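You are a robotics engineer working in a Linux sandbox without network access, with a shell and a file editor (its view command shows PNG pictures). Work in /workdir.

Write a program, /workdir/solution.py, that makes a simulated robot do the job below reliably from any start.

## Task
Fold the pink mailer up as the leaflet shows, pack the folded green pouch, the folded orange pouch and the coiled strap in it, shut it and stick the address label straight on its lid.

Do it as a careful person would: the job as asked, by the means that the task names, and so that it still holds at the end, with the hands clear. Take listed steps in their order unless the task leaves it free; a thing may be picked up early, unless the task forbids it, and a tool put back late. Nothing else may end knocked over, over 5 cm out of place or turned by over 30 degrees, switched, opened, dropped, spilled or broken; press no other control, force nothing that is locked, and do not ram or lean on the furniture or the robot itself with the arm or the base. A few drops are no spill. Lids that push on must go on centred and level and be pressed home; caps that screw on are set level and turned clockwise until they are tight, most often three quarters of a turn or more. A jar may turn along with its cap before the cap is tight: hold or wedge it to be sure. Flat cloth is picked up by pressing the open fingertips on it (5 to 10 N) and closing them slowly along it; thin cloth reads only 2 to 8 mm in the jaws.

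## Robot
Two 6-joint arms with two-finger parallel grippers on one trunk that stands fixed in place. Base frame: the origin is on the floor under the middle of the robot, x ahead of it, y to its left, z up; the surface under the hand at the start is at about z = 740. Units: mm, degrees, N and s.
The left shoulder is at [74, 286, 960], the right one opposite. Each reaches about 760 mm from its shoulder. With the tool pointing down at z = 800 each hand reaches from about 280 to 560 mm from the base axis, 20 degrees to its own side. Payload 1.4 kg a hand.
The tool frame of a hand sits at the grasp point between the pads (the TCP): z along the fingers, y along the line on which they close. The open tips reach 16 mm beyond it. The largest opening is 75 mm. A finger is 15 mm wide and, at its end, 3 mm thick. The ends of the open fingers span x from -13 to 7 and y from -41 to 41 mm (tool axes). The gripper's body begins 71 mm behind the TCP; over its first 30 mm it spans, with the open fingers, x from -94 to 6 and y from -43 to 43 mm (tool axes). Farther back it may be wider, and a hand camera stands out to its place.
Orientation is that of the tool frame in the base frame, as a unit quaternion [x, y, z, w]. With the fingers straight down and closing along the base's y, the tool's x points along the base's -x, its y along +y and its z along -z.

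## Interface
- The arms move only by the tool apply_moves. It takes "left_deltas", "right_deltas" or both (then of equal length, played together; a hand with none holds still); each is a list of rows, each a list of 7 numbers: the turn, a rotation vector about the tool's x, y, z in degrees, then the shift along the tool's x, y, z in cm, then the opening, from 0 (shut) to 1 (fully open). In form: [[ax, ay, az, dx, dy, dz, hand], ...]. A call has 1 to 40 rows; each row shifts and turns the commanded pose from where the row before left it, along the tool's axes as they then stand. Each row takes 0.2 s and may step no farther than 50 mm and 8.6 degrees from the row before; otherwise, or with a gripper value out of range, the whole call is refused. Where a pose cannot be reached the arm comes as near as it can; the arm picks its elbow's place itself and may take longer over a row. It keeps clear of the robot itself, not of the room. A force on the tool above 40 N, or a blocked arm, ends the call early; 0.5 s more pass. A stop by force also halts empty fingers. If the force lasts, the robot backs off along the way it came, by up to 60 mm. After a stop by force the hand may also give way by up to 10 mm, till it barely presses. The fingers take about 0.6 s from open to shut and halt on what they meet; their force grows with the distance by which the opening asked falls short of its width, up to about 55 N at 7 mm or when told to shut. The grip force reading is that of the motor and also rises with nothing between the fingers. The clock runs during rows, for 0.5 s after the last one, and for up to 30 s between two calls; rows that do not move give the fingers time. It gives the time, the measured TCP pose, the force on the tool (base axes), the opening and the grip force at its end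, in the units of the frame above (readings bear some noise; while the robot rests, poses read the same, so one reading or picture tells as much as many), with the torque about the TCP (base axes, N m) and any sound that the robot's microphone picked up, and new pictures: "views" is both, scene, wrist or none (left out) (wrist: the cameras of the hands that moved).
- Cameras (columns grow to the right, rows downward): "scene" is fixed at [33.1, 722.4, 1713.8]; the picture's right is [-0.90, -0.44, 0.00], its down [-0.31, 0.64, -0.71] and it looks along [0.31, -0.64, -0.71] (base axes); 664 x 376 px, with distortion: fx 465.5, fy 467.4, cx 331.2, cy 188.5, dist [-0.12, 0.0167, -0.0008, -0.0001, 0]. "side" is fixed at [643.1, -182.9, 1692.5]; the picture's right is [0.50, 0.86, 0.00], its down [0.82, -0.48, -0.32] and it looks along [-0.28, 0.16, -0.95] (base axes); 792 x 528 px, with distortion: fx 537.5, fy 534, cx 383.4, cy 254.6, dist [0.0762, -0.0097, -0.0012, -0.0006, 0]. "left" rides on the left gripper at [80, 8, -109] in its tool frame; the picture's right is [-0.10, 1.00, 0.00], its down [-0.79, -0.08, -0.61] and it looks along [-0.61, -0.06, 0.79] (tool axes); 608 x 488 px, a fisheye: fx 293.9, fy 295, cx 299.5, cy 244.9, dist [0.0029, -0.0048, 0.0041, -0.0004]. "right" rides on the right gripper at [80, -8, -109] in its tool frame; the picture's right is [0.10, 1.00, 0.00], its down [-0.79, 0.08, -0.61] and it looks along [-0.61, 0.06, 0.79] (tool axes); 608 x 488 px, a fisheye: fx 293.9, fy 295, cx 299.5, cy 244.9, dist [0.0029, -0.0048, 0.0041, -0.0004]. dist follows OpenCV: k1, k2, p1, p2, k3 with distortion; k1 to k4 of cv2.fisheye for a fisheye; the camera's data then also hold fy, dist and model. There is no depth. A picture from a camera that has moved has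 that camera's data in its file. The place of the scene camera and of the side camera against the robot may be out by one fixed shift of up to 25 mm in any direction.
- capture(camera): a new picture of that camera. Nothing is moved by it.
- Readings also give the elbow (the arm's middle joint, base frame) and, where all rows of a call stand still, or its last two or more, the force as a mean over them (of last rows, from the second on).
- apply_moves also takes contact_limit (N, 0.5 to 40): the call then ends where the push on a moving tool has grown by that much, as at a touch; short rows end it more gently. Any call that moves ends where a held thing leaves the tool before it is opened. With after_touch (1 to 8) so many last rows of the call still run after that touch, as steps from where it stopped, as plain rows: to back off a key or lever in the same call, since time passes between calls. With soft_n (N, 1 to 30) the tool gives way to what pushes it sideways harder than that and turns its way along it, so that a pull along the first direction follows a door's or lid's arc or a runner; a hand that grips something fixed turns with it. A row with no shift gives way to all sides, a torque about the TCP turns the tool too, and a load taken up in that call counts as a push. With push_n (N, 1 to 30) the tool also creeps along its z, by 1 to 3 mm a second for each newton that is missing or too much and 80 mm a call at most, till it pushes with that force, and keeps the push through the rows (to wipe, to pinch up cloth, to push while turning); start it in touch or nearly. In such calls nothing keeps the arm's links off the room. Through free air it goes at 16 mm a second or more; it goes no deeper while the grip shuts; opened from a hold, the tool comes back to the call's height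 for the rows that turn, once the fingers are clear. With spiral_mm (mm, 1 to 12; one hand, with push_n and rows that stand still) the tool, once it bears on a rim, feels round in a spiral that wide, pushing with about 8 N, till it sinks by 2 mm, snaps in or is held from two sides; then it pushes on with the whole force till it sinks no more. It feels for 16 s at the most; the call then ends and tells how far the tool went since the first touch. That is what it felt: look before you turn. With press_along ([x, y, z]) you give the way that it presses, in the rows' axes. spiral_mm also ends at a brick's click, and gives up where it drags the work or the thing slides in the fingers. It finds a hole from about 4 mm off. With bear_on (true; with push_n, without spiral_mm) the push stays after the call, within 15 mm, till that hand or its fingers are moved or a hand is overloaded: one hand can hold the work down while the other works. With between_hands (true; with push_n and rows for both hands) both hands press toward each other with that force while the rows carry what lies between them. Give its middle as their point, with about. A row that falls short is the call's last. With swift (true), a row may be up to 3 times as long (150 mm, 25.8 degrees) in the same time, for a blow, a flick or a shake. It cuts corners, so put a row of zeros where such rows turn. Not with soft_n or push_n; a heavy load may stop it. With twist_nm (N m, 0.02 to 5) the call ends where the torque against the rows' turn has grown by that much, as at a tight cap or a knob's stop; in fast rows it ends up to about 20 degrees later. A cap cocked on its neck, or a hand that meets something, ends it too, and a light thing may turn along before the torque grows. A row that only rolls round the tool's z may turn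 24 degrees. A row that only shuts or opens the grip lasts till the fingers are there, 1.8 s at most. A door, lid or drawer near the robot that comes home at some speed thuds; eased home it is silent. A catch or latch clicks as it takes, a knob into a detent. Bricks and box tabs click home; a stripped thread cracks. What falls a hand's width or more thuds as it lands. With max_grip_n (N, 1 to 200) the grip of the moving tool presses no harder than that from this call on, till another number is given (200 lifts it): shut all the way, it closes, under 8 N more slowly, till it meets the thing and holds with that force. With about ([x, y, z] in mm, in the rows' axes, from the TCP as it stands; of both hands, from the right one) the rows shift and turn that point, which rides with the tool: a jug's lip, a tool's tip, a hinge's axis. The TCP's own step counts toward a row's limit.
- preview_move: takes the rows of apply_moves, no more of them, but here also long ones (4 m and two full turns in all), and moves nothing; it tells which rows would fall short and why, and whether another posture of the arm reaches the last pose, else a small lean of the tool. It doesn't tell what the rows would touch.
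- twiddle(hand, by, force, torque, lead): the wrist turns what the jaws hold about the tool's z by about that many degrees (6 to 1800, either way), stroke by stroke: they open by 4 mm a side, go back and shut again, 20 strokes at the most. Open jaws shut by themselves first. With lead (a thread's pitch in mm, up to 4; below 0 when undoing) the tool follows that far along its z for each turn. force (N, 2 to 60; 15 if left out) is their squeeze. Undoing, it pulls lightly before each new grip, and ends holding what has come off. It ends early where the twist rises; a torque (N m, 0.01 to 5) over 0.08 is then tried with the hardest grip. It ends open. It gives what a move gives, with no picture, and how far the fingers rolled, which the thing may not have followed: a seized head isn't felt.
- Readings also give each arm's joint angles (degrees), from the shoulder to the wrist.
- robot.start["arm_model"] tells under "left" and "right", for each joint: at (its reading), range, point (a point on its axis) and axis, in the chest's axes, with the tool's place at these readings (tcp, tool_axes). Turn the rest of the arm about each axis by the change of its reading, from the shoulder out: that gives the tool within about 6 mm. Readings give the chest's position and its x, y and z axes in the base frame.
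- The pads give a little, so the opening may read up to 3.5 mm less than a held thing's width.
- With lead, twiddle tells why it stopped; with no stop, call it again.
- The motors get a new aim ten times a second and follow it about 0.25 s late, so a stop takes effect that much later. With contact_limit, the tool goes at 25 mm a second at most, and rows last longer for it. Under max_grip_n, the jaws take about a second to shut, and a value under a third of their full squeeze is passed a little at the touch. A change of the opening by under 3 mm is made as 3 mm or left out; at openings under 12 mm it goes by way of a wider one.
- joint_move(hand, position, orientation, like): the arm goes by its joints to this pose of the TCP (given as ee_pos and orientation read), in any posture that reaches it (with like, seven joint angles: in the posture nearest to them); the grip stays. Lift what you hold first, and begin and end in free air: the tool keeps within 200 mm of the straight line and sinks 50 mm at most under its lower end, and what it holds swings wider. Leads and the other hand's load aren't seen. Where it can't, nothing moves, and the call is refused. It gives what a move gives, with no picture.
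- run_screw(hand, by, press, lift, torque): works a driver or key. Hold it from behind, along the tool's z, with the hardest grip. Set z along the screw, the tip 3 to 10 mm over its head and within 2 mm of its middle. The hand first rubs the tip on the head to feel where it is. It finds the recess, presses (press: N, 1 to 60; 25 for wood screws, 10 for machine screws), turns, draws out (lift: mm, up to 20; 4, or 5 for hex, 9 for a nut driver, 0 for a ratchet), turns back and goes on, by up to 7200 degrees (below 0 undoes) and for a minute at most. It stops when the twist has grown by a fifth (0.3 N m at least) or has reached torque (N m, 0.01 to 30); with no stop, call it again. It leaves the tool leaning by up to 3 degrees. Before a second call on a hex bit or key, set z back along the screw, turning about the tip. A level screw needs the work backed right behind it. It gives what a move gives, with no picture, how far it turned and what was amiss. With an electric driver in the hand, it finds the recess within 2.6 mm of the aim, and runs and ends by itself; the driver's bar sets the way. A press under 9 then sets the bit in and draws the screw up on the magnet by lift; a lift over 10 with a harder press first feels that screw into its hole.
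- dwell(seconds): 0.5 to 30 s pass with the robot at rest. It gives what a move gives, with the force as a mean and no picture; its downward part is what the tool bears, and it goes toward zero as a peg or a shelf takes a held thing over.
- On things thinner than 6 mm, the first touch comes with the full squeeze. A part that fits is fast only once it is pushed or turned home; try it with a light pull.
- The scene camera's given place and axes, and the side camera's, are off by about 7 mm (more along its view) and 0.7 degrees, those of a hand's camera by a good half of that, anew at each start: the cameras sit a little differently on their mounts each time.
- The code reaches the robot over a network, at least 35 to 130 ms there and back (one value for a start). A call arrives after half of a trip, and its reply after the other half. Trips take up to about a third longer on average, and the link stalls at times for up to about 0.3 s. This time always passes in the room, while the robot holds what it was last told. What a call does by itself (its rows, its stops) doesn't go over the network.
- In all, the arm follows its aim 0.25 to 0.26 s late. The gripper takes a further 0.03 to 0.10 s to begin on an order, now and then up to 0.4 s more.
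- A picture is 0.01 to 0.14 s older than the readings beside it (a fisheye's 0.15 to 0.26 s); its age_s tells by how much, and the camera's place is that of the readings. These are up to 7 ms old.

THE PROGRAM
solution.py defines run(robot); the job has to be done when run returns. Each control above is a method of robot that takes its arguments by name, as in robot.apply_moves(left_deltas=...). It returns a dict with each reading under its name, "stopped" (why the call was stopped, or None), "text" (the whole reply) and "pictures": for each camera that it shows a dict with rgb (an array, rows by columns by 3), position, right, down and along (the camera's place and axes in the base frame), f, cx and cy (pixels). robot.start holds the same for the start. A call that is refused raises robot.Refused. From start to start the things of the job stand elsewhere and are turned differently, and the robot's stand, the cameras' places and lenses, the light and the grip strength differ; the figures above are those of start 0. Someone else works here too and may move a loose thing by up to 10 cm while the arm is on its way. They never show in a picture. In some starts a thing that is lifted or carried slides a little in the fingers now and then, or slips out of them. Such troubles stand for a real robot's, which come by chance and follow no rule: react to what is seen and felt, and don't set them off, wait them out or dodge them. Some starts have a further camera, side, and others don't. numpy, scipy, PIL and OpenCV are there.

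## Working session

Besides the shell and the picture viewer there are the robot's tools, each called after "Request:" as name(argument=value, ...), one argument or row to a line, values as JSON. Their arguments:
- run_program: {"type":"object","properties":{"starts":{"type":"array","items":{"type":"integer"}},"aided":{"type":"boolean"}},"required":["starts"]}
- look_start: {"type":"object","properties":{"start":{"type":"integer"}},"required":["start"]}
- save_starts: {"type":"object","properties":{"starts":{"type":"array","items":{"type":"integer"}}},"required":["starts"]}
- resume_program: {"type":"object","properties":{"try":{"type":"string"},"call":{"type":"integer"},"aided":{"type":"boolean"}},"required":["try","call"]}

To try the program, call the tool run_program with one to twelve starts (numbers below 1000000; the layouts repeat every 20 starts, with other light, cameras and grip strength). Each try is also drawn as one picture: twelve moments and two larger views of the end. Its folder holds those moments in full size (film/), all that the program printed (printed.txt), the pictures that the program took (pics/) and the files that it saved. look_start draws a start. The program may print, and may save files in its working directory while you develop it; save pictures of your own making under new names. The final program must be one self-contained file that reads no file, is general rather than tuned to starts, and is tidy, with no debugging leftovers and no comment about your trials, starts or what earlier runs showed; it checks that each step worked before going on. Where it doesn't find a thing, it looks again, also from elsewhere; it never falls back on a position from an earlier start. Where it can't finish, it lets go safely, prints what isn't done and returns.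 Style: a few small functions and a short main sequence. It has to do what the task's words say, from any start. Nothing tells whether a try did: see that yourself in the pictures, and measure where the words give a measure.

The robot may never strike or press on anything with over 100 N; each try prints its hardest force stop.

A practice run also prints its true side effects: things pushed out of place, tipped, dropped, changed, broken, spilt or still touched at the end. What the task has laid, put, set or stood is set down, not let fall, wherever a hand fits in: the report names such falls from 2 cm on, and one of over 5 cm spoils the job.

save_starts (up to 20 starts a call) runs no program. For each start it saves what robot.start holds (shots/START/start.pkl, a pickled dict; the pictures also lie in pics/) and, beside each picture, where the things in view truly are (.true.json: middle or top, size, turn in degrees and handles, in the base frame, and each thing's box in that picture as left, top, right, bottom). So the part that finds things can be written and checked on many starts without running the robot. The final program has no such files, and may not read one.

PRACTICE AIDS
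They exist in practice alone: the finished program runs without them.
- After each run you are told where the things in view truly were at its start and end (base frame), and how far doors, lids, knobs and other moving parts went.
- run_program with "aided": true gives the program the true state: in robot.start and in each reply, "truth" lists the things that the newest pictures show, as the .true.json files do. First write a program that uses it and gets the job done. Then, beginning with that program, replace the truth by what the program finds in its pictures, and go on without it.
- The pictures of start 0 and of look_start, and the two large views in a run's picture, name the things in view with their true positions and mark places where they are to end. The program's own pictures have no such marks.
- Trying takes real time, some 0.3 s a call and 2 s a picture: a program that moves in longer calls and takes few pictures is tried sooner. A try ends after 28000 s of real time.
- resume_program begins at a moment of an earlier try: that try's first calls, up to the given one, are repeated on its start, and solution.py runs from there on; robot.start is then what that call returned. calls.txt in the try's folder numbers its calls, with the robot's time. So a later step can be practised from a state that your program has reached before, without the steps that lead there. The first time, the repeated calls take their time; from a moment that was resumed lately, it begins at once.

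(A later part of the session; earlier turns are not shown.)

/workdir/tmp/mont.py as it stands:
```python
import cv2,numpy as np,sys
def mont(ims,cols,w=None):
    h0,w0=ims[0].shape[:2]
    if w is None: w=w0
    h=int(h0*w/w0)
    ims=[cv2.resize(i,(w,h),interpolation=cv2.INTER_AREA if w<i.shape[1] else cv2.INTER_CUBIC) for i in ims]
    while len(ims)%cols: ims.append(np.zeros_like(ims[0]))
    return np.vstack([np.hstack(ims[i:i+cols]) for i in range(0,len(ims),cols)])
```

View /workdir/tmp/m_side.png

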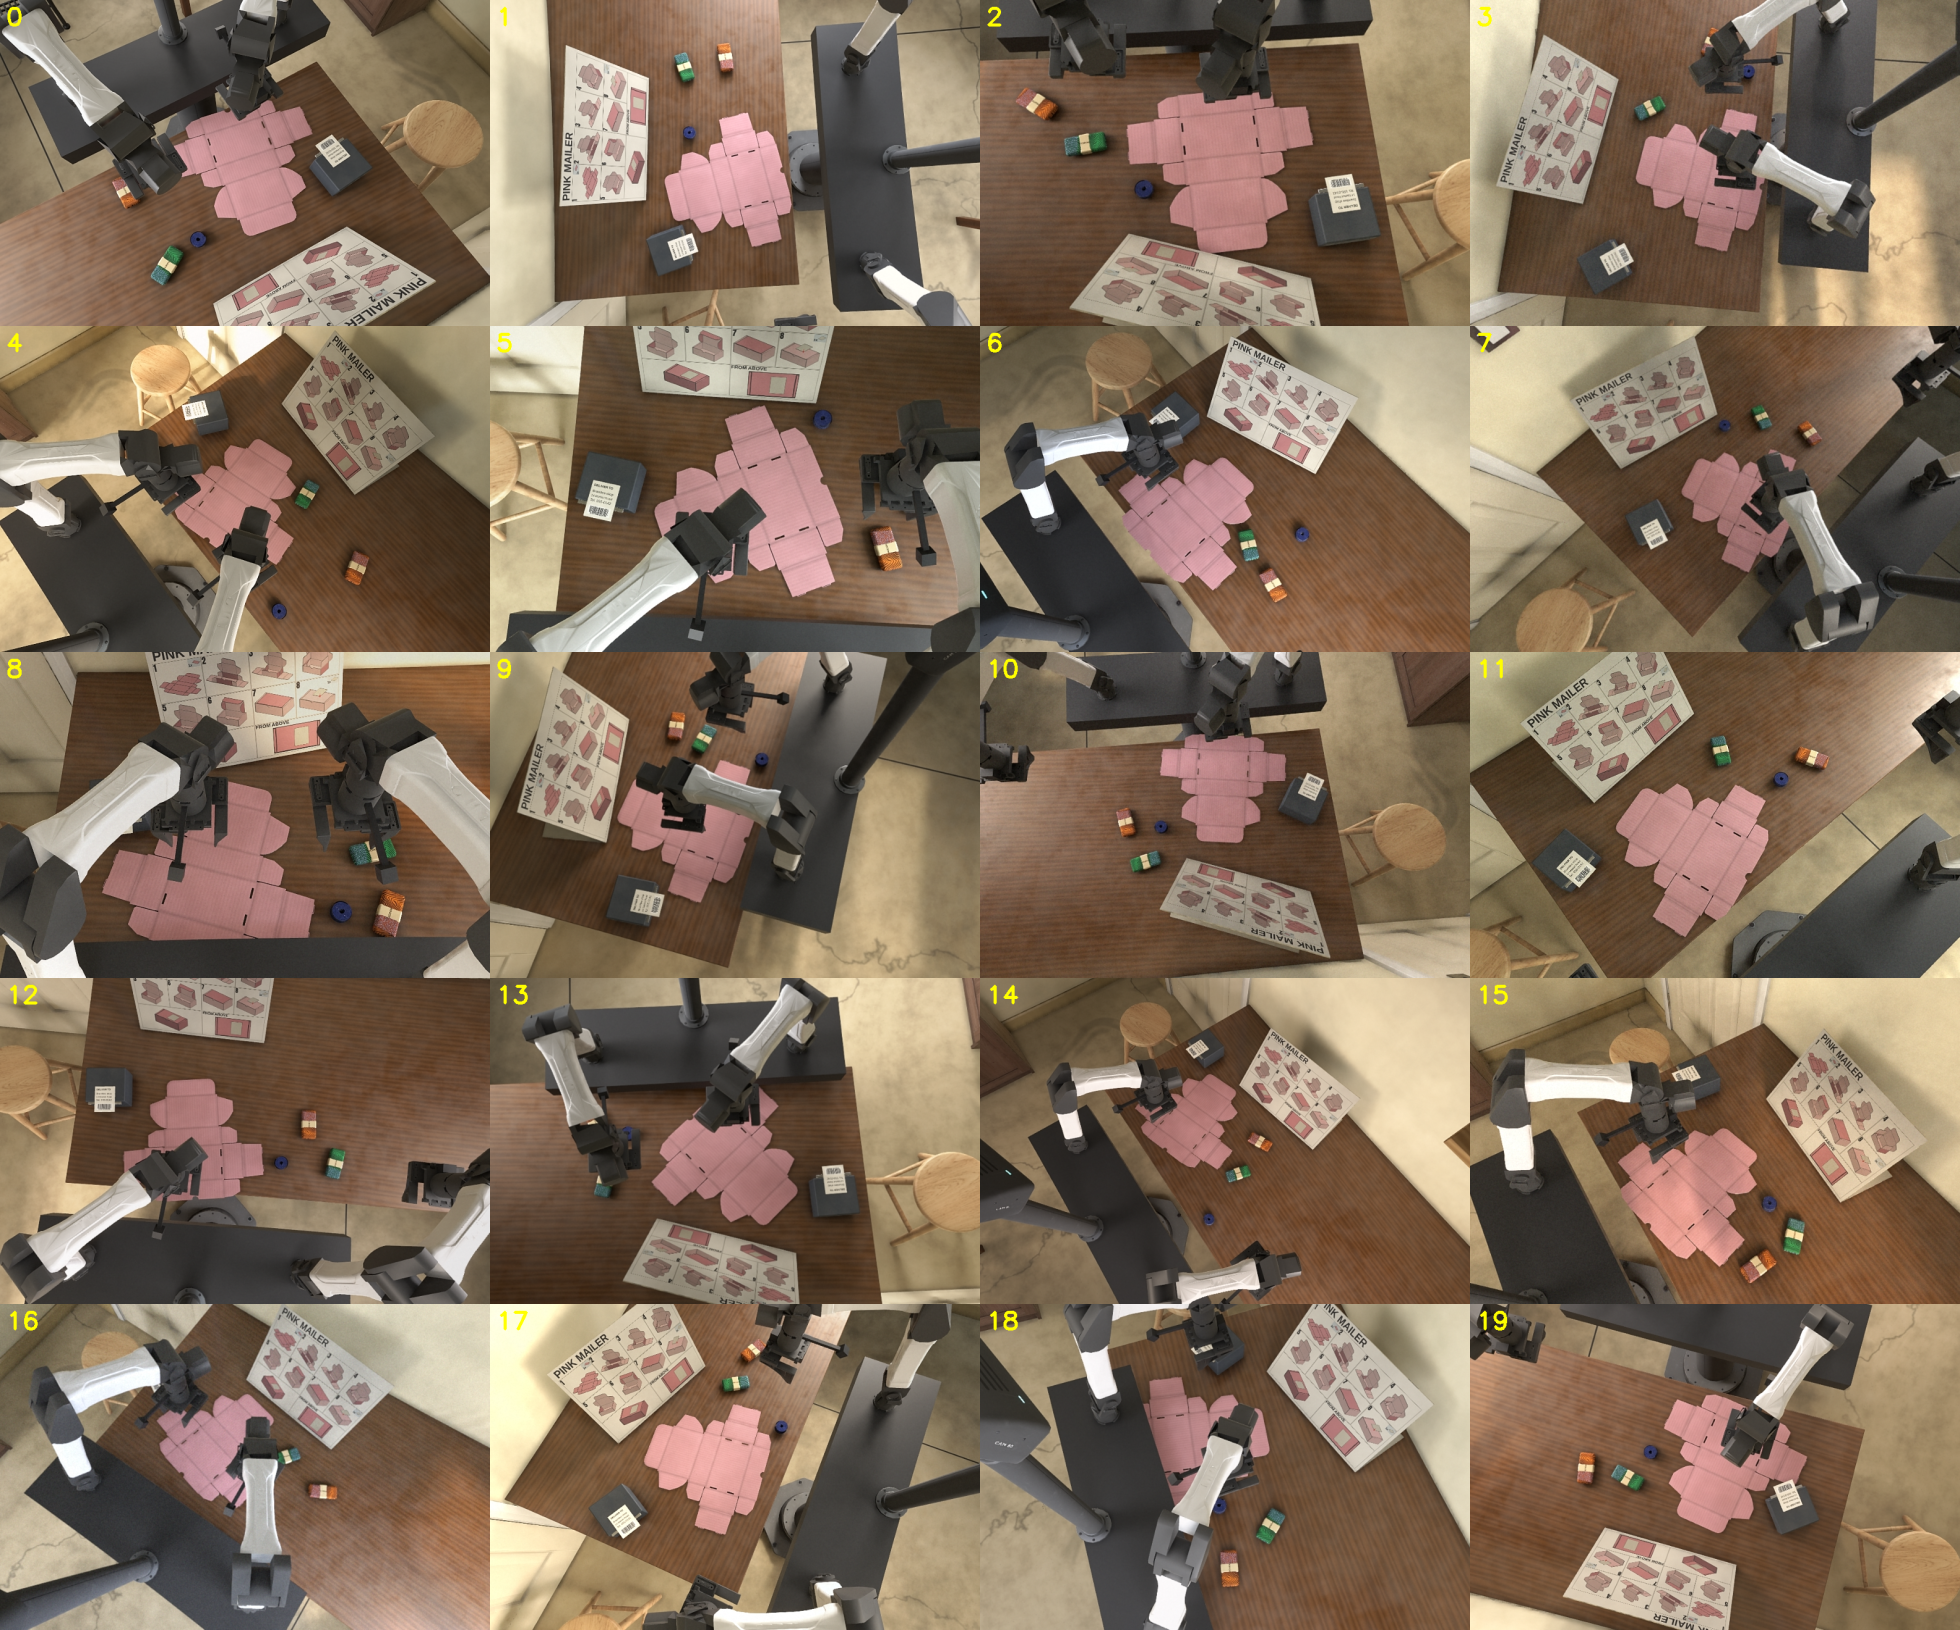

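View /workdir/tmp/m_scene.png

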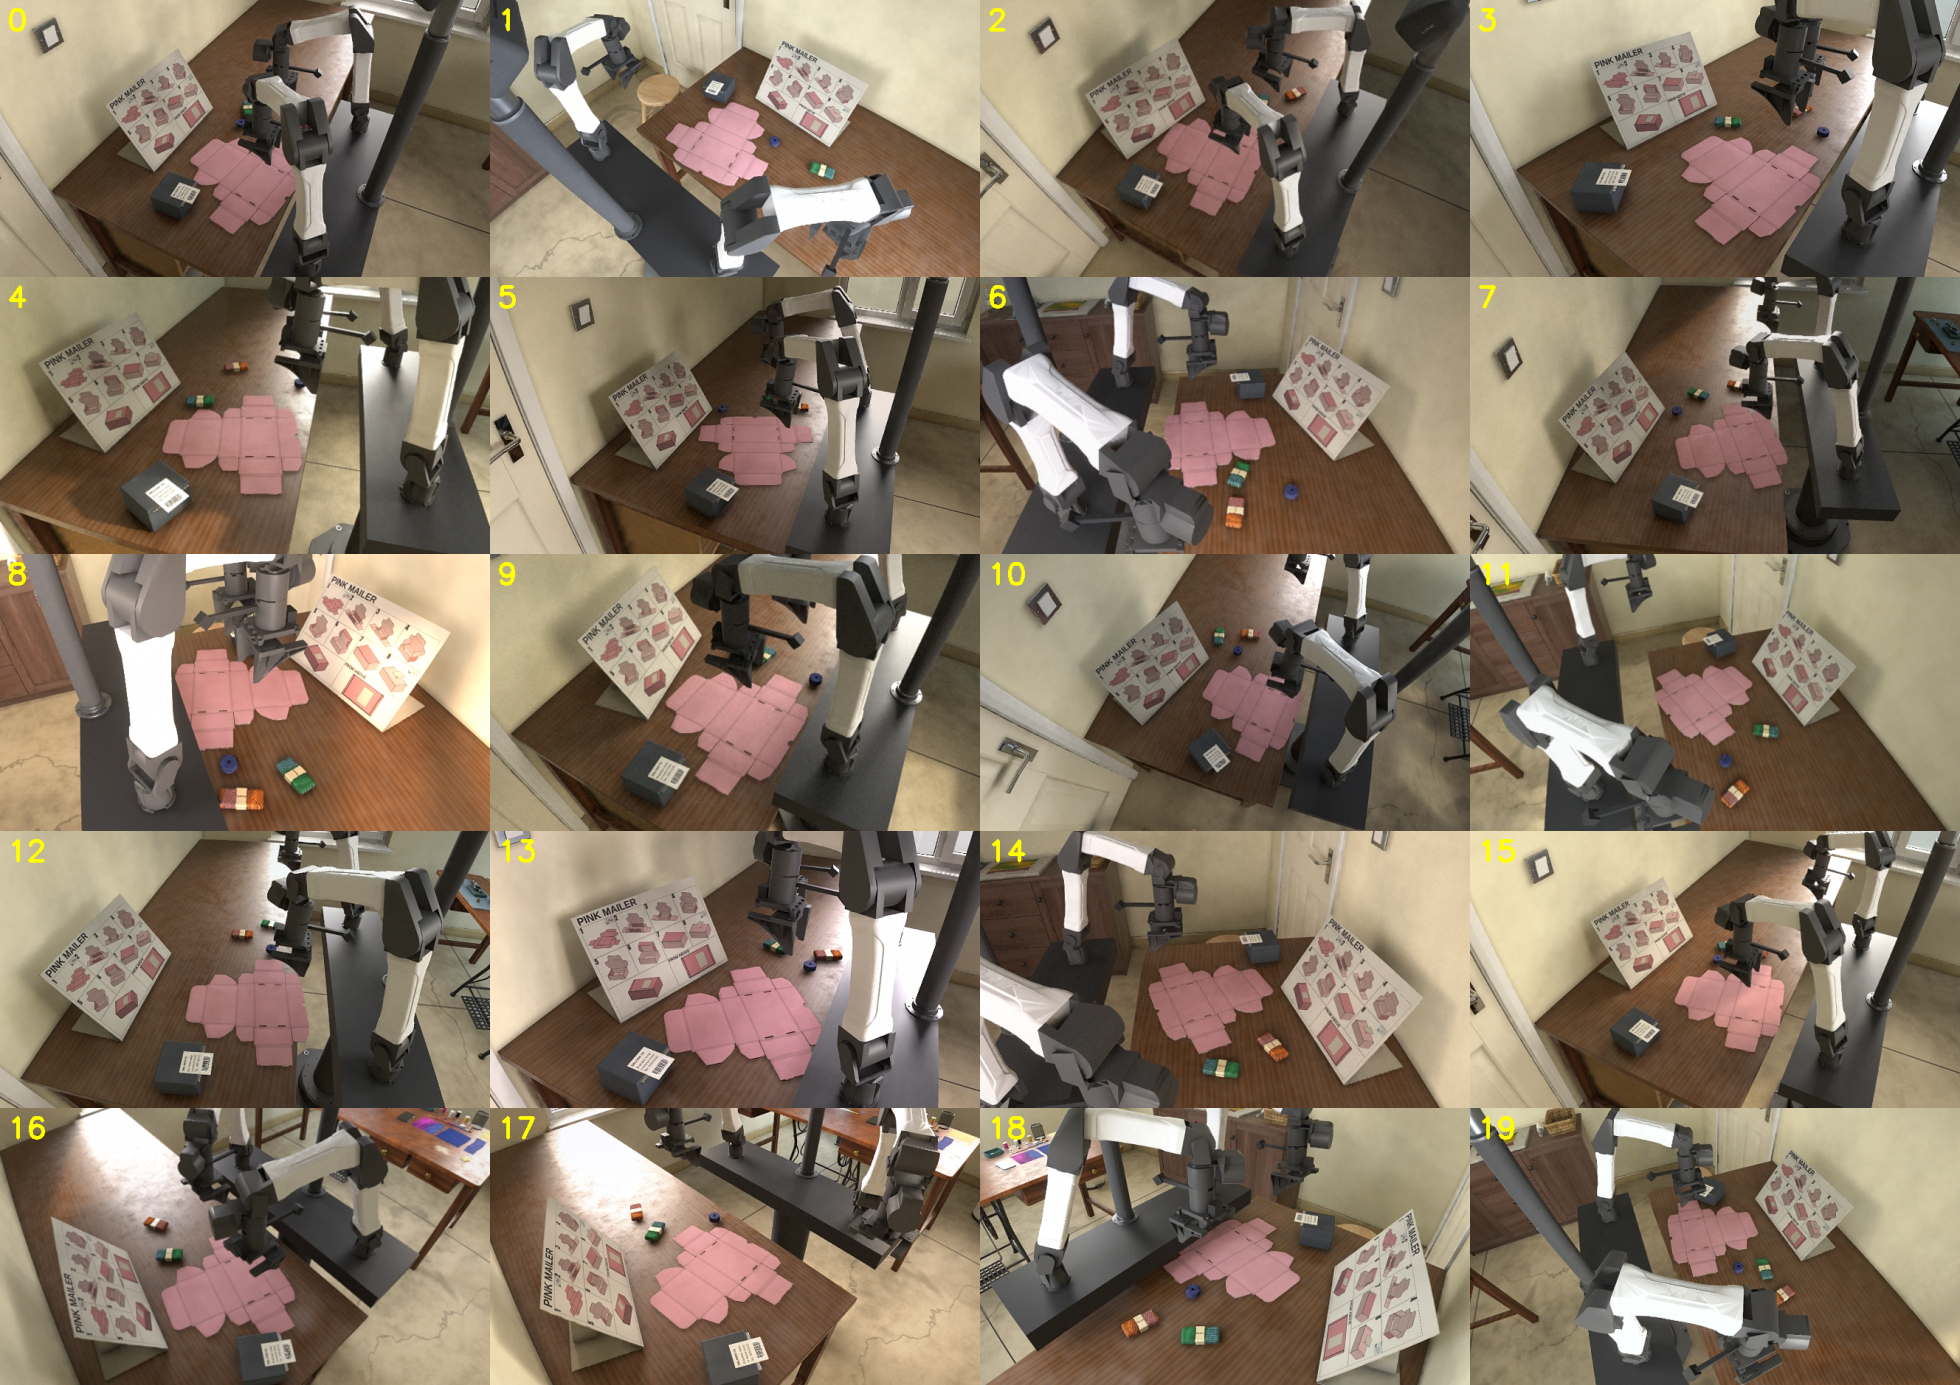

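```bash
cd /workdir; python3 - <<'E'
import cv2,numpy as np,json
i=cv2.imread('shots/1/pics/000_side.png')
src=np.float32([[113,332],[124,74],[256,126],[252,324]])
M=cv2.getPerspectiveTransform(src,np.float32([[0,0],[1200,0],[1200,850],[0,850]]))
cv2.imwrite('tmp/leaf.png',cv2.warpPerspective(i,M,(1200,850),flags=cv2.INTER_CUBIC))
T={}
for s in range(20):
  for c in ['scene','side','left','right']:
    for t in json.load(open(f'/workdir/shots/{s}/pics/000_{c}.true.json'))['things']: T.setdefault(t['name'],[]).append((s,t))
for n in T: print(n,len(T[n]),{k:v for k,v in T[n][0][1].items() if k!='box'},T[n][0][0])
E
```

```text
pink mailer 80 {'name': 'pink mailer', 'centre': [322.0, 18.0, 741.0], 'size': [191.0, 113.0, 3.0], 'yaw': -101.0, 'tilt': 0, 'foot_top_z': [740.0, 743.0]} 0
folded green pouch 80 {'name': 'folded green pouch', 'centre': [537.0, -334.0, 749.0], 'size': [96.0, 46.0, 18.0], 'yaw': -61.0, 'tilt': 0, 'foot_top_z': [740.0, 758.0]} 0
pink mailer inside 80 {'name': 'pink mailer inside', 'top': [326.0, 17.0, 743.0], 'size': [147.0, 86.0], 'yaw': -101.0} 0
folded orange pouch 80 {'name': 'folded orange pouch', 'centre': [294.0, -346.0, 749.0], 'size': [96.0, 46.0, 18.0], 'yaw': -180.0, 'tilt': 0, 'foot_top_z': [740.0, 758.0]} 0
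coiled strap 80 {'name': 'coiled strap', 'centre': [521.0, -231.0, 749.0], 'size': [41.0, 39.0, 18.0], 'yaw': 83.0, 'tilt': 0, 'foot_top_z': [740.0, 758.0]} 0
address label 80 {'name': 'address label', 'centre': [503.0, 215.0, 815.0], 'size': [60.0, 80.0, 0.0], 'yaw': -86.0, 'tilt': 0, 'foot_top_z': [815.0, 816.0]} 0
pink mailer front wall 68 {'name': 'pink mailer front wall', 'centre': [237.0, 35.0, 741.0], 'moves': 'turns', 'axis': [0.19, 0.98, 0.0], 'pivot': [266.0, 29.0, 741.0], 'now': 0.0, 'shut_open': [90.0, 0.0]} 0
pink mailer right inner wall 32 {'name': 'pink mailer right inner wall', 'centre': [284.0, -172.0, 741.0], 'handles': [[280.0, -194.0, 741.0]], 'moves': 'turns', 'axis': [-0.98, 0.19, 0.0], 'pivot': [290.0, -143.0, 741.0], 'now': 0.0, 'shut_open': [90.0, 0.0]} 0
pink mailer right wall top 52 {'name': 'pink mailer right wall top', 'centre': [291.0, -139.0, 741.0], 'moves': 'turns', 'axis': [-0.98, 0.19, 0.0], 'pivot': [291.0, -136.0, 741.0], 'now': 0.0, 'shut_open': [90.0, 0.0]} 0
pink mailer left front ear 76 {'name': 'pink mailer left front ear', 'centre': [260.0, 150.0, 741.0], 'handles': [[268.0, 168.0, 741.0]], 'moves': 'turns', 'axis': [0.98, -0.19, 0.0], 'pivot': [254.0, 125.0, 741.0], 'now': -0.0, 'shut_open': [90.0, 0.0]} 0
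pink mailer left outer wall 80 {'name': 'pink mailer left outer wall', 'centre': [346.0, 142.0, 741.0], 'moves': 'turns', 'axis': [0.98, -0.19, 0.0], 'pivot': [340.0, 112.0, 741.0], 'now': -0.0, 'shut_open': [90.0, 0.0]} 0
pink mailer right outer wall 68 {'name': 'pink mailer right outer wall', 'centre': [297.0, -106.0, 741.0], 'moves': 'turns', 'axis': [-0.98, 0.19, 0.0], 'pivot': [303.0, -76.0, 741.0], 'now': -0.0, 'shut_open': [90.0, 0.0]} 0
pink mailer right back ear 32 {'name': 'pink mailer right back ear', 'centre': [383.0, -114.0, 741.0], 'handles': [[376.0, -132.0, 741.0]], 'moves': 'turns', 'axis': [-0.98, 0.19, 0.0], 'pivot': [390.0, -90.0, 741.0], 'now': 0.0, 'shut_open': [90.0, 0.0]} 0
pink mailer right front ear 48 {'name': 'pink mailer right front ear', 'centre': [215.0, -81.0, 741.0], 'handles': [[215.0, -101.0, 741.0]], 'moves': 'turns', 'axis': [-0.98, 0.19, 0.0], 'pivot': [218.0, -56.0, 741.0], 'now': -0.0, 'shut_open': [90.0, 0.0]} 0
pink mailer back wall 52 {'name': 'pink mailer back wall', 'centre': [407.0, 1.0, 741.0], 'moves': 'turns', 'axis': [-0.19, -0.98, 0.0], 'pivot': [377.0, 7.0, 741.0], 'now': -0.0, 'shut_open': [90.0, 0.0]} 0
pink mailer left wall top 76 {'name': 'pink mailer left wall top', 'centre': [353.0, 175.0, 741.0], 'moves': 'turns', 'axis': [0.98, -0.19, 0.0], 'pivot': [352.0, 172.0, 741.0], 'now': 0.0, 'shut_open': [90.0, 0.0]} 0
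pink mailer left inner wall 60 {'name': 'pink mailer left inner wall', 'centre': [353.0, 220.0, 741.0], 'handles': [[349.0, 242.0, 741.0]], 'moves': 'turns', 'axis': [0.98, 0.19, 0.0], 'pivot': [359.0, 191.0, 741.0], 'now': 0.0, 'shut_open': [90.0, 0.0]} 1
pink mailer left back ear 64 {'name': 'pink mailer left back ear', 'centre': [452.0, 162.0, 741.0], 'handles': [[444.0, 180.0, 741.0]], 'moves': 'turns', 'axis': [0.98, 0.19, 0.0], 'pivot': [458.0, 137.0, 741.0], 'now': 0.0, 'shut_open': [90.0, 0.0]} 1
pink mailer left lid wing 28 {'name': 'pink mailer left lid wing', 'centre': [539.0, 168.0, 741.0], 'handles': [[547.0, 191.0, 741.0]], 'moves': 'turns', 'axis': [0.98, 0.19, 0.0], 'pivot': [541.0, 145.0, 741.0], 'now': 0.0, 'shut_open': [90.0, 0.0]} 1
pink mailer right lid wing 4 {'name': 'pink mailer right lid wing', 'centre': [487.0, 58.0, 741.0], 'handles': [[495.0, 35.0, 741.0]], 'moves': 'turns', 'axis': [-0.99, 0.15, 0.0], 'pivot': [488.0, 81.0, 741.0], 'now': 0.0, 'shut_open': [90.0, 0.0]} 3
pink mailer lid 16 {'name': 'pink mailer lid', 'centre': [365.0, 62.0, 741.0], 'moves': 'turns', 'axis': [0.93, 0.37, 0.0], 'pivot': [386.0, 11.0, 741.0], 'now': -0.0, 'shut_open': [90.0, 0.0]} 5
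pink mailer tuck flap 4 {'name': 'pink mailer tuck flap', 'centre': [335.0, 138.0, 741.0], 'handles': [[328.0, 156.0, 741.0]], 'moves': 'turns', 'axis': [0.93, 0.37, 0.0], 'pivot': [345.0, 113.0, 741.0], 'now': -0.0, 'shut_open': [90.0, 0.0]} 5
label feeder 4 {'name': 'label feeder', 'centre': [440.0, 458.0, 777.0], 'size': [120.0, 118.0, 75.0], 'yaw': -69.0, 'tilt': 0, 'foot_top_z': [740.0, 815.0]} 18
```

View /workdir/tmp/leaf.png

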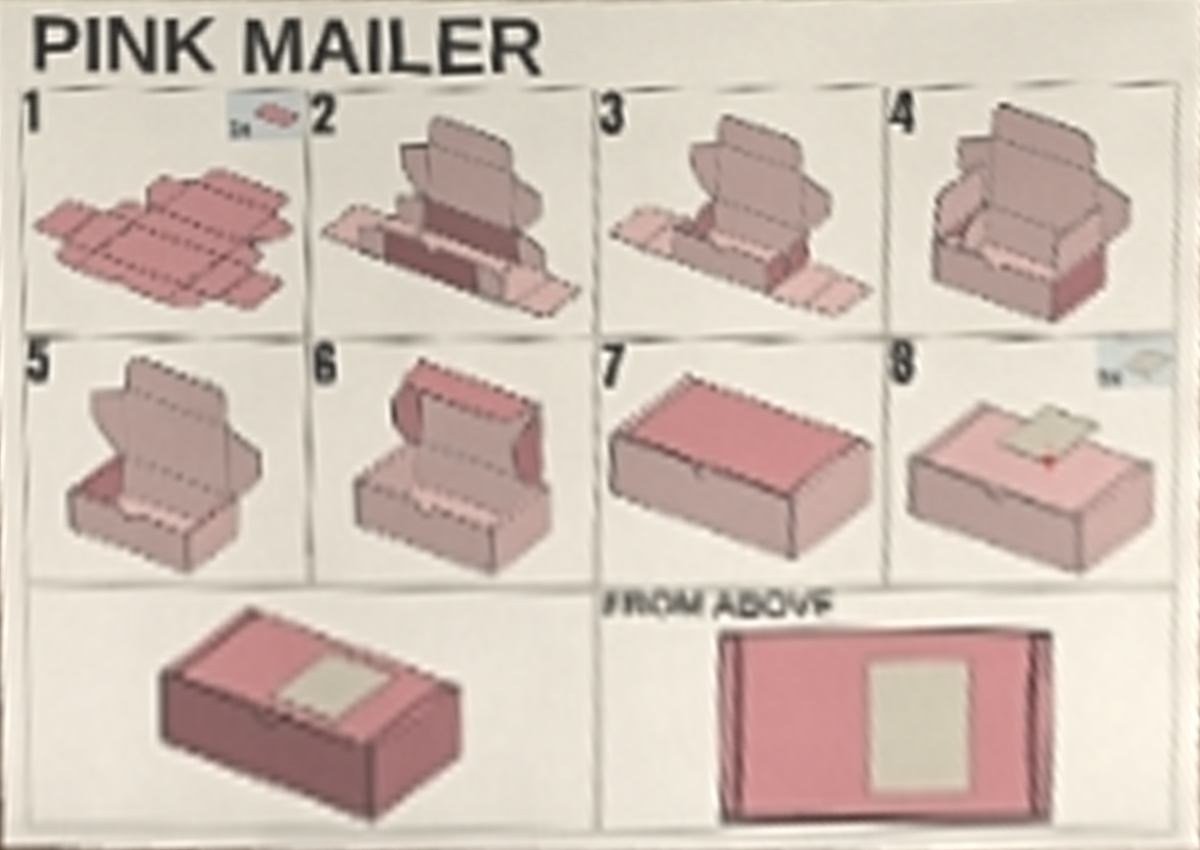

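```bash
cd /workdir; cat > tmp/cam.py <<'E'
import cv2,numpy as np,json,pickle
def project(cam,P):
    P=np.asarray(P,float)
    d=P-np.asarray(cam['position'])
    x=d@np.asarray(cam['right']);y=d@np.asarray(cam['down']);z=d@np.asarray(cam['along'])
    k=np.asarray(cam['dist'])
    if cam.get('model')=='fisheye':
        r=np.hypot(x,y)+1e-9; th=np.arctan2(r,z)
        t=th*(1+k[0]*th**2+k[1]*th**4+k[2]*th**6+k[3]*th**8)
        u,v=x/r*t,y/r*t
    else:
        a,b=x/z,y/z; r2=a*a+b*b
        s=1+k[0]*r2+k[1]*r2**2+k[4]*r2**3
        u=a*s+2*k[2]*a*b+k[3]*(r2+2*a*a); v=b*s+k[2]*(r2+2*b*b)+2*k[3]*a*b
    return np.stack([cam['f']*u+cam['cx'],cam['fy']*v+cam['cy']],-1)
def truth(s):
    T={}
    for c in ['scene','side','left','right']:
        for t in json.load(open(f'/workdir/shots/{s}/pics/000_{c}.true.json'))['things']: T[t['name']]=t
    return T
def start(s): return pickle.load(open(f'/workdir/shots/{s}/start.pkl','rb'))
E
python3 - <<'E'
import sys;sys.path.insert(0,'tmp')
from cam import *
from mont import mont
# part geometry in the mailer frame
G={}
for s in range(20):
    T=truth(s); m=T['pink mailer']; a=np.radians(m['yaw']); R=np.array([[np.cos(a),np.sin(a)],[-np.sin(a),np.cos(a)]])
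    for n,t in T.items():
        if n.startswith('pink mailer '):
            for k in ['centre','pivot','top']:
                if k in t: G.setdefault((n,k),[]).append(R@(np.array(t[k][:2])-m['centre'][:2]))
            if 'handles' in t: G.setdefault((n,'h'),[]).append(R@(np.array(t['handles'][0][:2])-m['centre'][:2]))
for k in sorted(G): print(k,np.mean(G[k],0).round(1),np.std(G[k],0).round(1),len(G[k]))
s=1;d=start(s);T=truth(s);m=T['pink mailer'];a=np.radians(m['yaw'])
k=3
u,v=np.meshgrid(np.arange(-240,240,1/k),np.arange(320,-140,-1/k))
P=np.stack([m['centre'][0]+u*np.cos(a)-v*np.sin(a),m['centre'][1]+u*np.sin(a)+v*np.cos(a),u*0+743],-1)
c=d['pictures']['side'];px=project(c,P).astype(np.float32)
o=cv2.remap(c['rgb'][...,::-1],px[...,0],px[...,1],cv2.INTER_CUBIC)
cv2.imwrite('tmp/o.png',o)
E
```

```text
('pink mailer back wall', 'centre') [ 0.3 87.2] [0.7 0.3] 13
('pink mailer back wall', 'pivot') [ 0.4 56.6] [0.6 0.3] 13
('pink mailer front wall', 'centre') [  0.1 -86.8] [0.5 0.3] 17
('pink mailer front wall', 'pivot') [ -0.  -56.6] [0.3 0.4] 17
('pink mailer inside', 'top') [0.2 4.1] [0.3 0.1] 20
('pink mailer left back ear', 'centre') [-117.4   85.8] [0.7 0.6] 16
('pink mailer left back ear', 'h') [-136.9   81.9] [0.6 0.6] 16
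('pink mailer left back ear', 'pivot') [-92.4  87.7] [0.7 0.6] 16
('pink mailer left front ear', 'centre') [-117.5  -85.6] [0.5 0.7] 19
('pink mailer left front ear', 'h') [-136.9  -81.7] [0.5 0.6] 19
('pink mailer left front ear', 'pivot') [-92.4 -87.7] [0.6 0.5] 19
('pink mailer left inner wall', 'centre') [-1.936e+02  1.000e-01] [0.4 0.9] 15
('pink mailer left inner wall', 'h') [-2.159e+02  1.000e-01] [0.4 1. ] 15
('pink mailer left inner wall', 'pivot') [-1.635e+02  1.000e-01] [0.4 0.7] 15
('pink mailer left lid wing', 'centre') [-106.6  173. ] [0.9 0.5] 7
('pink mailer left lid wing', 'h') [-128.3  184.7] [1.1 0.5] 7
('pink mailer left lid wing', 'pivot') [-84.2 170.8] [1.  0.3] 7
('pink mailer left outer wall', 'centre') [-126.4    0.2] [0.4 0.7] 20
('pink mailer left outer wall', 'pivot') [-95.7   0.1] [0.6 0.5] 20
('pink mailer left wall top', 'centre') [-160.3    0. ] [0.5 0.7] 19
('pink mailer left wall top', 'pivot') [-156.8    0. ] [0.4 0.8] 19
('pink mailer lid', 'centre') [ -0.2 172.5] [1.1 0.3] 4
('pink mailer lid', 'pivot') [1.000e-01 1.173e+02] [1.1 0.2] 4
('pink mailer right back ear', 'centre') [117.4  85.6] [0.6 0.5] 8
('pink mailer right back ear', 'h') [136.9  81.8] [0.5 0.6] 8
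('pink mailer right back ear', 'pivot') [92.4 87.7] [0.8 0.6] 8
('pink mailer right front ear', 'centre') [117.3 -86.2] [0.3 0.4] 12
('pink mailer right front ear', 'h') [136.8 -82.4] [0.4 0.6] 12
('pink mailer right front ear', 'pivot') [ 92.3 -88.1] [0.6 0.4] 12
('pink mailer right inner wall', 'centre') [ 1.936e+02 -1.000e-01] [0.4 0.7] 8
('pink mailer right inner wall', 'h') [ 2.16e+02 -1.00e-01] [0.4 1. ] 8
('pink mailer right inner wall', 'pivot') [ 1.636e+02 -1.000e-01] [0.4 0.8] 8
('pink mailer right lid wing', 'centre') [109.  172.9] [0. 0.] 1
('pink mailer right lid wing', 'h') [130.7 184. ] [0. 0.] 1
('pink mailer right lid wing', 'pivot') [ 86.1 170.6] [0. 0.] 1
('pink mailer right outer wall', 'centre') [126.6  -0.3] [0.5 0.7] 17
('pink mailer right outer wall', 'pivot') [96.  -0.2] [0.3 0.6] 17
('pink mailer right wall top', 'centre') [160.4  -0.4] [0.3 0.7] 13
('pink mailer right wall top', 'pivot') [156.9  -0.5] [0.6 0.7] 13
('pink mailer tuck flap', 'centre') [  1.3 254. ] [0. 0.] 1
('pink mailer tuck flap', 'h') [  1.5 273.3] [0. 0.] 1
('pink mailer tuck flap', 'pivot') [  1.2 227.1] [0. 0.] 1
```

View /workdir/tmp/o.png

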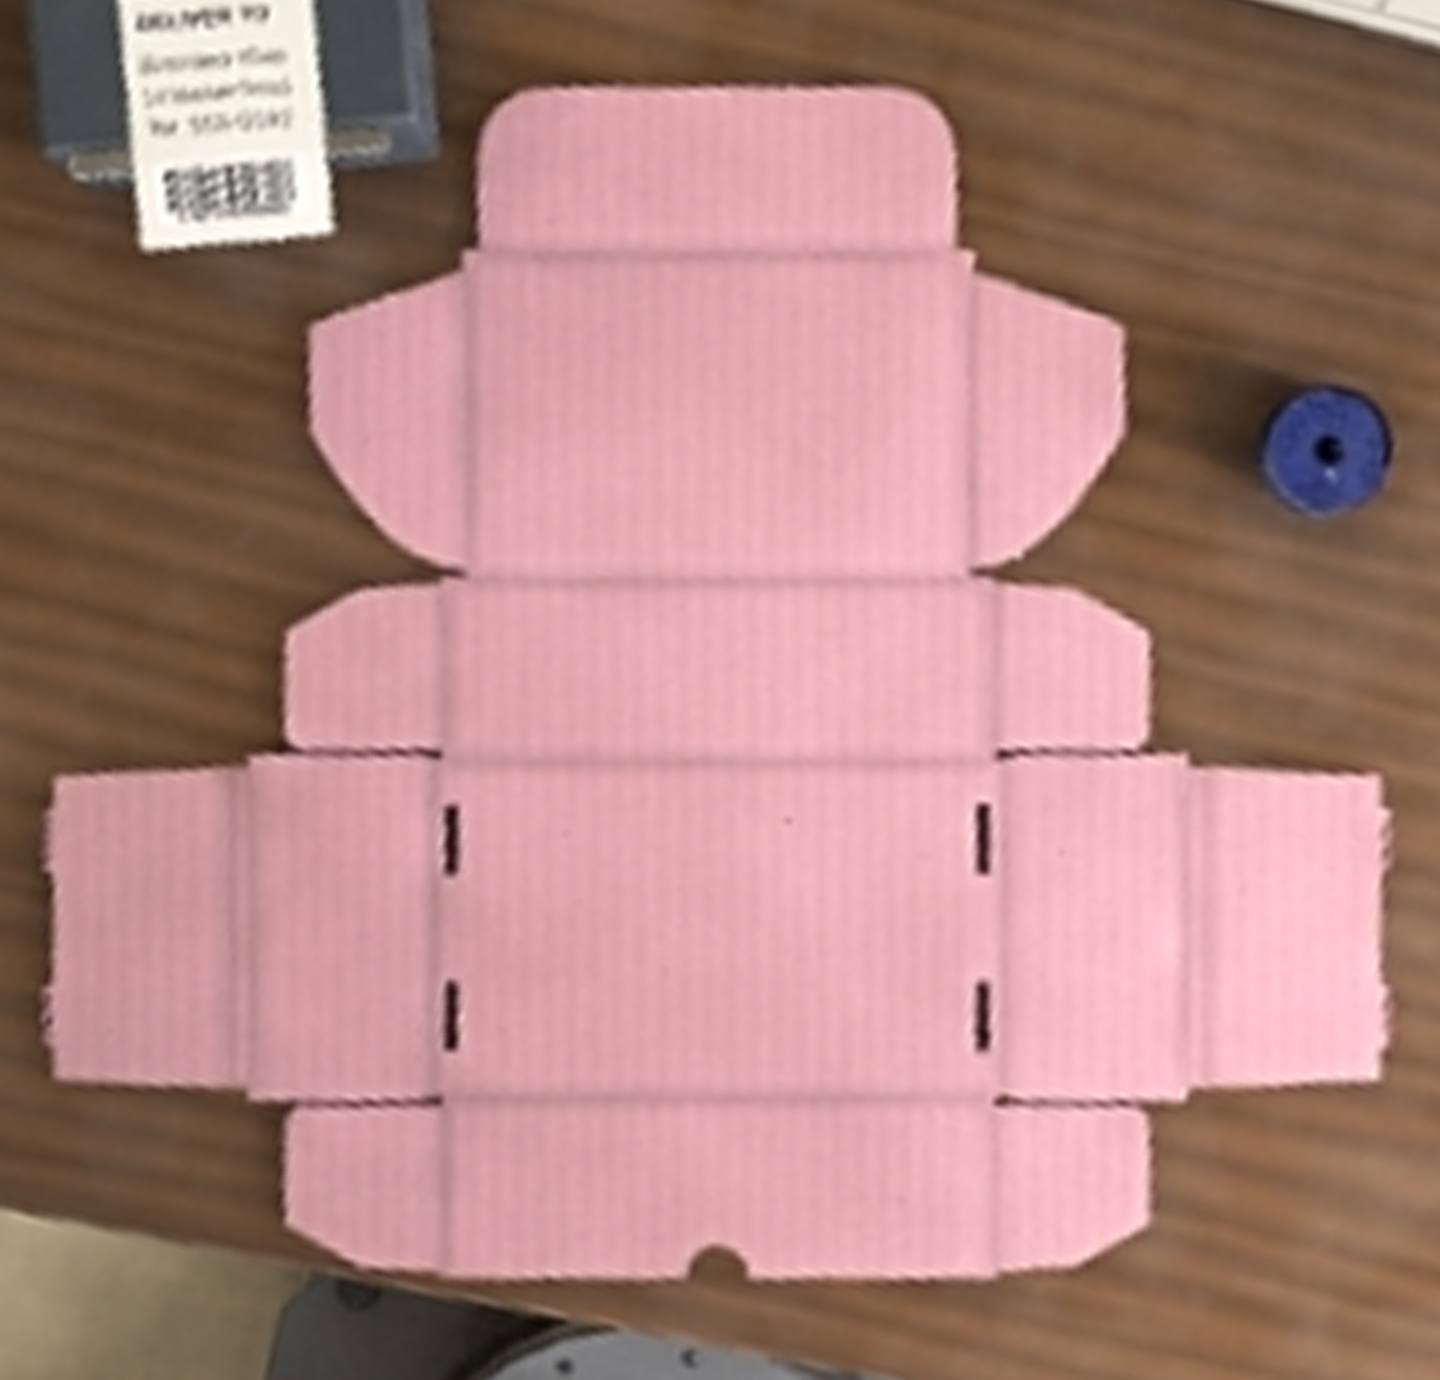

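```bash
cd /workdir; cat > solution.py <<'E'
import numpy as np, os, time, pickle
from scipy.spatial.transform import Rotation as Rot

def run(robot):
    print(os.getcwd(), os.listdir('.'), os.path.exists('/workdir/tmp/cam.py'), [a for a in dir(robot) if not a.startswith('_')])
    s = robot.start
    cmd = {h: (np.array(s[h+'_ee_pos']), Rot.from_quat(s[h+'_orientation'])) for h in ('left','right')}
    def go(h, p, R, g=1, **kw):
        p0, R0 = cmd[h]
        p = np.array(p, float)
        rv = (R0.inv()*R).as_rotvec()
        n = int(max(1, np.ceil(np.linalg.norm(p-p0)/25), np.ceil(np.degrees(np.linalg.norm(rv))/7)))
        rows = []
        Rc = R0
        for i in range(n):
            d = Rc.inv().apply((p-p0)/n)
            rows.append([*np.degrees(rv/n), *(d/10), g])
            Rc = Rc*Rot.from_rotvec(rv/n)
        t=time.time()
        r = robot.apply_moves(**{h+'_deltas': [[float(x) for x in q] for q in rows]}, **kw)
        cmd[h] = (p, R)
        print('goto', h, p, 'err', (np.array(r[h+'_ee_pos'])-p).round(1), np.degrees((Rot.from_quat(r[h+'_orientation'])*R.inv()).as_rotvec()).round(1), r[h+'_ft_force'], r['time_s'], r['stopped'], round(time.time()-t,2))
        return r
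    D = Rot.from_quat([0,1,0,0])
    r = go('left', [300, 150, 950], D, views='both')
    print(r['text'])
    print({k:v for k,v in r.items() if k not in ('text','pictures')})
    for k in range(3): go('left', [300, 150, 950], D)
    go('left', [300, 150, 850], D)
    go('left', [400, 150, 850], D)
    go('left', [300, 150, 850], D)
    go('left', [302, 150, 850], D)
    go('left', [304, 150, 850], D)
    go('left', [306, 150, 850], D)
    go('left', [308, 150, 850], D)
    go('left', [310, 150, 850], D)
    r=robot.dwell(seconds=2); print(r['left_ee_pos'])
    go('left', [330, 60, 860], D)
    go('right', [330, -160, 900], Rot.from_euler('x',35,degrees=True)*Rot.from_euler('z',90,degrees=True)*D)
    for c in ('right','left','scene','side'): robot.capture(camera=c)
    go('left', [330, 60, 860], D, 0)
    go('left', [330, 60, 860], D, 0)
    for c in ('right','left'): robot.capture(camera=c)
    go('left', [330, 60, 860], Rot.from_euler('z',-90,degrees=True)*D, 0)
    for c in ('right','left'): robot.capture(camera=c)
    go('left', [330, 60, 860], Rot.from_euler('z',-90,degrees=True)*D, 1)
    for c in ('right','left'): robot.capture(camera=c)
    print(robot.preview_move(left_deltas=[[0,0,0,-50,0,0,1]]))
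E
```

```text
(no output)
```

Request:
run_program(
  starts=[0],
  aided=true,
)

```text
start 0: the program ran to its end; ended at 26 s after 30 calls; force stops 0; side effects: none; picture: runs/002_start0/film.png
truly, at the start (base frame, mm): pink mailer middle [322.0, 18.0, 741.0], turned -101.0 degrees; folded green pouch middle [537.0, -334.0, 749.0], turned -61.0 degrees; pink mailer inside top [326.0, 17.0, 743.0], turned -101.0 degrees; folded orange pouch middle [294.0, -346.0, 749.0], turned -180.0 degrees; coiled strap middle [521.0, -231.0, 749.0], turned 83.0 degrees; address label middle [503.0, 215.0, 815.0], turned -86.0 degrees; pink mailer front wall middle [237.0, 35.0, 741.0], turned to 0.0 degrees (shut 90.0, open 0.0); pink mailer right inner wall middle [284.0, -172.0, 741.0], turned to 0.0 degrees (shut 90.0, open 0.0); pink mailer right wall top middle [291.0, -139.0, 741.0], turned to 0.0 degrees (shut 90.0, open 0.0); pink mailer left front ear middle [260.0, 150.0, 741.0], turned to -0.0 degrees (shut 90.0, open 0.0); pink mailer left outer wall middle [346.0, 142.0, 741.0], turned to -0.0 degrees (shut 90.0, open 0.0); pink mailer right outer wall middle [297.0, -106.0, 741.0], turned to -0.0 degrees (shut 90.0, open 0.0); pink mailer right back ear middle [383.0, -114.0, 741.0], turned to 0.0 degrees (shut 90.0, open 0.0); pink mailer right front ear middle [215.0, -81.0, 741.0], turned to -0.0 degrees (shut 90.0, open 0.0); pink mailer back wall middle [407.0, 1.0, 741.0], turned to -0.0 degrees (shut 90.0, open 0.0); pink mailer left wall top middle [353.0, 175.0, 741.0], turned to 0.0 degrees (shut 90.0, open 0.0)
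truly, at the end (base frame, mm): pink mailer middle [322.0, 18.0, 741.0], turned -101.0 degrees; folded green pouch middle [537.0, -334.0, 749.0], turned -61.0 degrees; pink mailer inside top [326.0, 17.0, 743.0], turned -101.0 degrees; folded orange pouch middle [294.0, -346.0, 749.0], turned -180.0 degrees; coiled strap middle [521.0, -231.0, 749.0], turned 83.0 degrees; address label middle [503.0, 215.0, 815.0], turned -86.0 degrees; pink mailer left outer wall middle [346.0, 142.0, 741.0], turned to -0.0 degrees (shut 90.0, open 0.0); pink mailer front wall middle [237.0, 35.0, 741.0], turned to 0.0 degrees (shut 90.0, open 0.0); pink mailer back wall middle [407.0, 1.0, 741.0], turned to -0.0 degrees (shut 90.0, open 0.0); pink mailer left front ear middle [260.0, 150.0, 741.0], turned to -0.0 degrees (shut 90.0, open 0.0); pink mailer left back ear middle [429.0, 116.0, 741.0], turned to 0.0 degrees (shut 90.0, open 0.0); pink mailer left wall top middle [353.0, 175.0, 741.0], turned to 0.0 degrees (shut 90.0, open 0.0); pink mailer right wall top middle [291.0, -139.0, 741.0], turned to 0.0 degrees (shut 90.0, open 0.0); pink mailer right inner wall middle [284.0, -172.0, 741.0], turned to 0.0 degrees (shut 90.0, open 0.0); pink mailer right outer wall middle [297.0, -106.0, 741.0], turned to -0.0 degrees (shut 90.0, open 0.0); pink mailer right back ear middle [383.0, -114.0, 741.0], turned to 0.0 degrees (shut 90.0, open 0.0)
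truly, parts that move: pink mailer front wall turns from 90 (shut) to 0 (open) degrees: 0 at the start, 0 to 0 on the way, 0 at the end; pink mailer right inner wall turns from 90 (shut) to 0 (open) degrees: 0 at the start, 0 to 0 on the way, 0 at the end; pink mailer right wall top turns from 90 (shut) to 0 (open) degrees: 0 at the start, 0 to 0 on the way, 0 at the end; pink mailer left front ear turns from 90 (shut) to 0 (open) degrees: -0 at the start, -0 to -0 on the way, -0 at the end; pink mailer left outer wall turns from 90 (shut) to 0 (open) degrees: -0 at the start, -0 to -0 on the way, -0 at the end; pink mailer right outer wall turns from 90 (shut) to 0 (open) degrees: -0 at the start, -0 to -0 on the way, -0 at the end; pink mailer right back ear turns from 90 (shut) to 0 (open) degrees: 0 at the start, 0 to 0 on the way, 0 at the end; pink mailer right front ear turns from 90 (shut) to 0 (open) degrees: -0 at the start, -0 to -0 on the way, -0 at the end
yaw': -101.0}, {'name': 'folded orange pouch', 'centre': [294.0, -346.0, 749.0], 'size': [96.0, 46.0, 18.0], 'yaw': -180.0, 'tilt': 0, 'foot_top_z': [740.0, 758.0]}, {'name': 'coiled strap', 'centre': [521.0, -231.0, 749.0], 'size': [41.0, 39.0, 18.0], 'yaw': 83.0, 'tilt': 0, 'foot_top_z': [740.0, 758.0]}, {'name': 'address label', 'centre': [503.0, 215.0, 815.0], 'size': [60.0, 80.0, 0.0], 'yaw': -86.0, 'tilt': 0, 'foot_top_z': [815.0, 816.0]}, {'name': 'pink mailer left outer wall', 'centre': [346.0, 142.0, 741.0], 'moves': 'turns', 'axis': [0.98, -0.19, 0.0], 'pivot': [340.0, 112.0, 741.0], 'now': -0.0, 'shut_open': [90.0, 0.0]}, {'name': 'pink mailer front wall', 'centre': [237.0, 35.0, 741.0], 'moves': 'turns', 'axis': [0.19, 0.98, 0.0], 'pivot': [266.0, 29.0, 741.0], 'now': 0.0, 'shut_open': [90.0,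 0.0]}, {'name': 'pink mailer back wall', 'centre': [407.0, 1.0, 741.0], 'moves': 'turns', 'axis': [-0.19, -0.98, 0.0], 'pivot': [377.0, 7.0, 741.0], 'now': -0.0, 'shut_open': [90.0, 0.0]}, {'name': 'pink mailer left front ear', 'centre': [260.0, 150.0, 741.0], 'handles': [[268.0, 168.0, 741.0]], 'moves': 'turns', 'axis': [0.98, -0.19, 0.0], 'pivot': [254.0, 125.0, 741.0], 'now': -0.0, 'shut_open': [90.0, 0.0]}, {'name': 'pink mailer left back ear', 'centre': [429.0, 116.0, 741.0], 'handles': [[428.0, 136.0, 741.0]], 'moves': 'turns', 'axis': [0.98, -0.19, 0.0], 'pivot': [426.0, 92.0, 741.0], 'now': 0.0, 'shut_open': [90.0, 0.0]}, {'name': 'pink mailer left wall top', 'centre': [353.0, 175.0, 741.0], 'moves': 'turns', 'axis': [0.98, -0.19, 0.0], 'pivot': [352.0, 172.0, 741.0], 'now': 0.0, 'shut_open': [90.0, 0.0]}, {'name': 'pink mailer right wall top', 'centre': [291.0, -139.0, 741.0], 'moves': 'turns', 'axis': [-0.98, 0.19, 0.0], 'pivot': [291.0, -136.0, 741.0], 'now': 0.0, 'shut_open': [90.0, 0.0]}, {'name': 'pink mailer right inner wall', 'centre': [284.0, -172.0, 741.0], 'handles': [[280.0, -194.0, 741.0]], 'moves': 'turns', 'axis': [-0.98, 0.19, 0.0], 'pivot': [290.0, -143.0, 741.0], 'now': 0.0, 'shut_open': [90.0, 0.0]}, {'name': 'pink mailer right outer wall', 'centre': [297.0, -106.0, 741.0], 'moves': 'turns', 'axis': [-0.98, 0.19, 0.0], 'pivot': [303.0, -76.0, 741.0], 'now': -0.0, 'shut_open': [90.0, 0.0]}, {'name': 'pink mailer right back ear', 'centre': [383.0, -114.0, 741.0], 'handles': [[376.0, -132.0, 741.0]], 'moves': 'turns', 'axis': [-0.98, 0.19, 0.0], 'pivot': [390.0, -90.0, 741.0], 'now': 0.0, 'shut_open': [90.0, 0.0]}], 'pictures': {}}
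```

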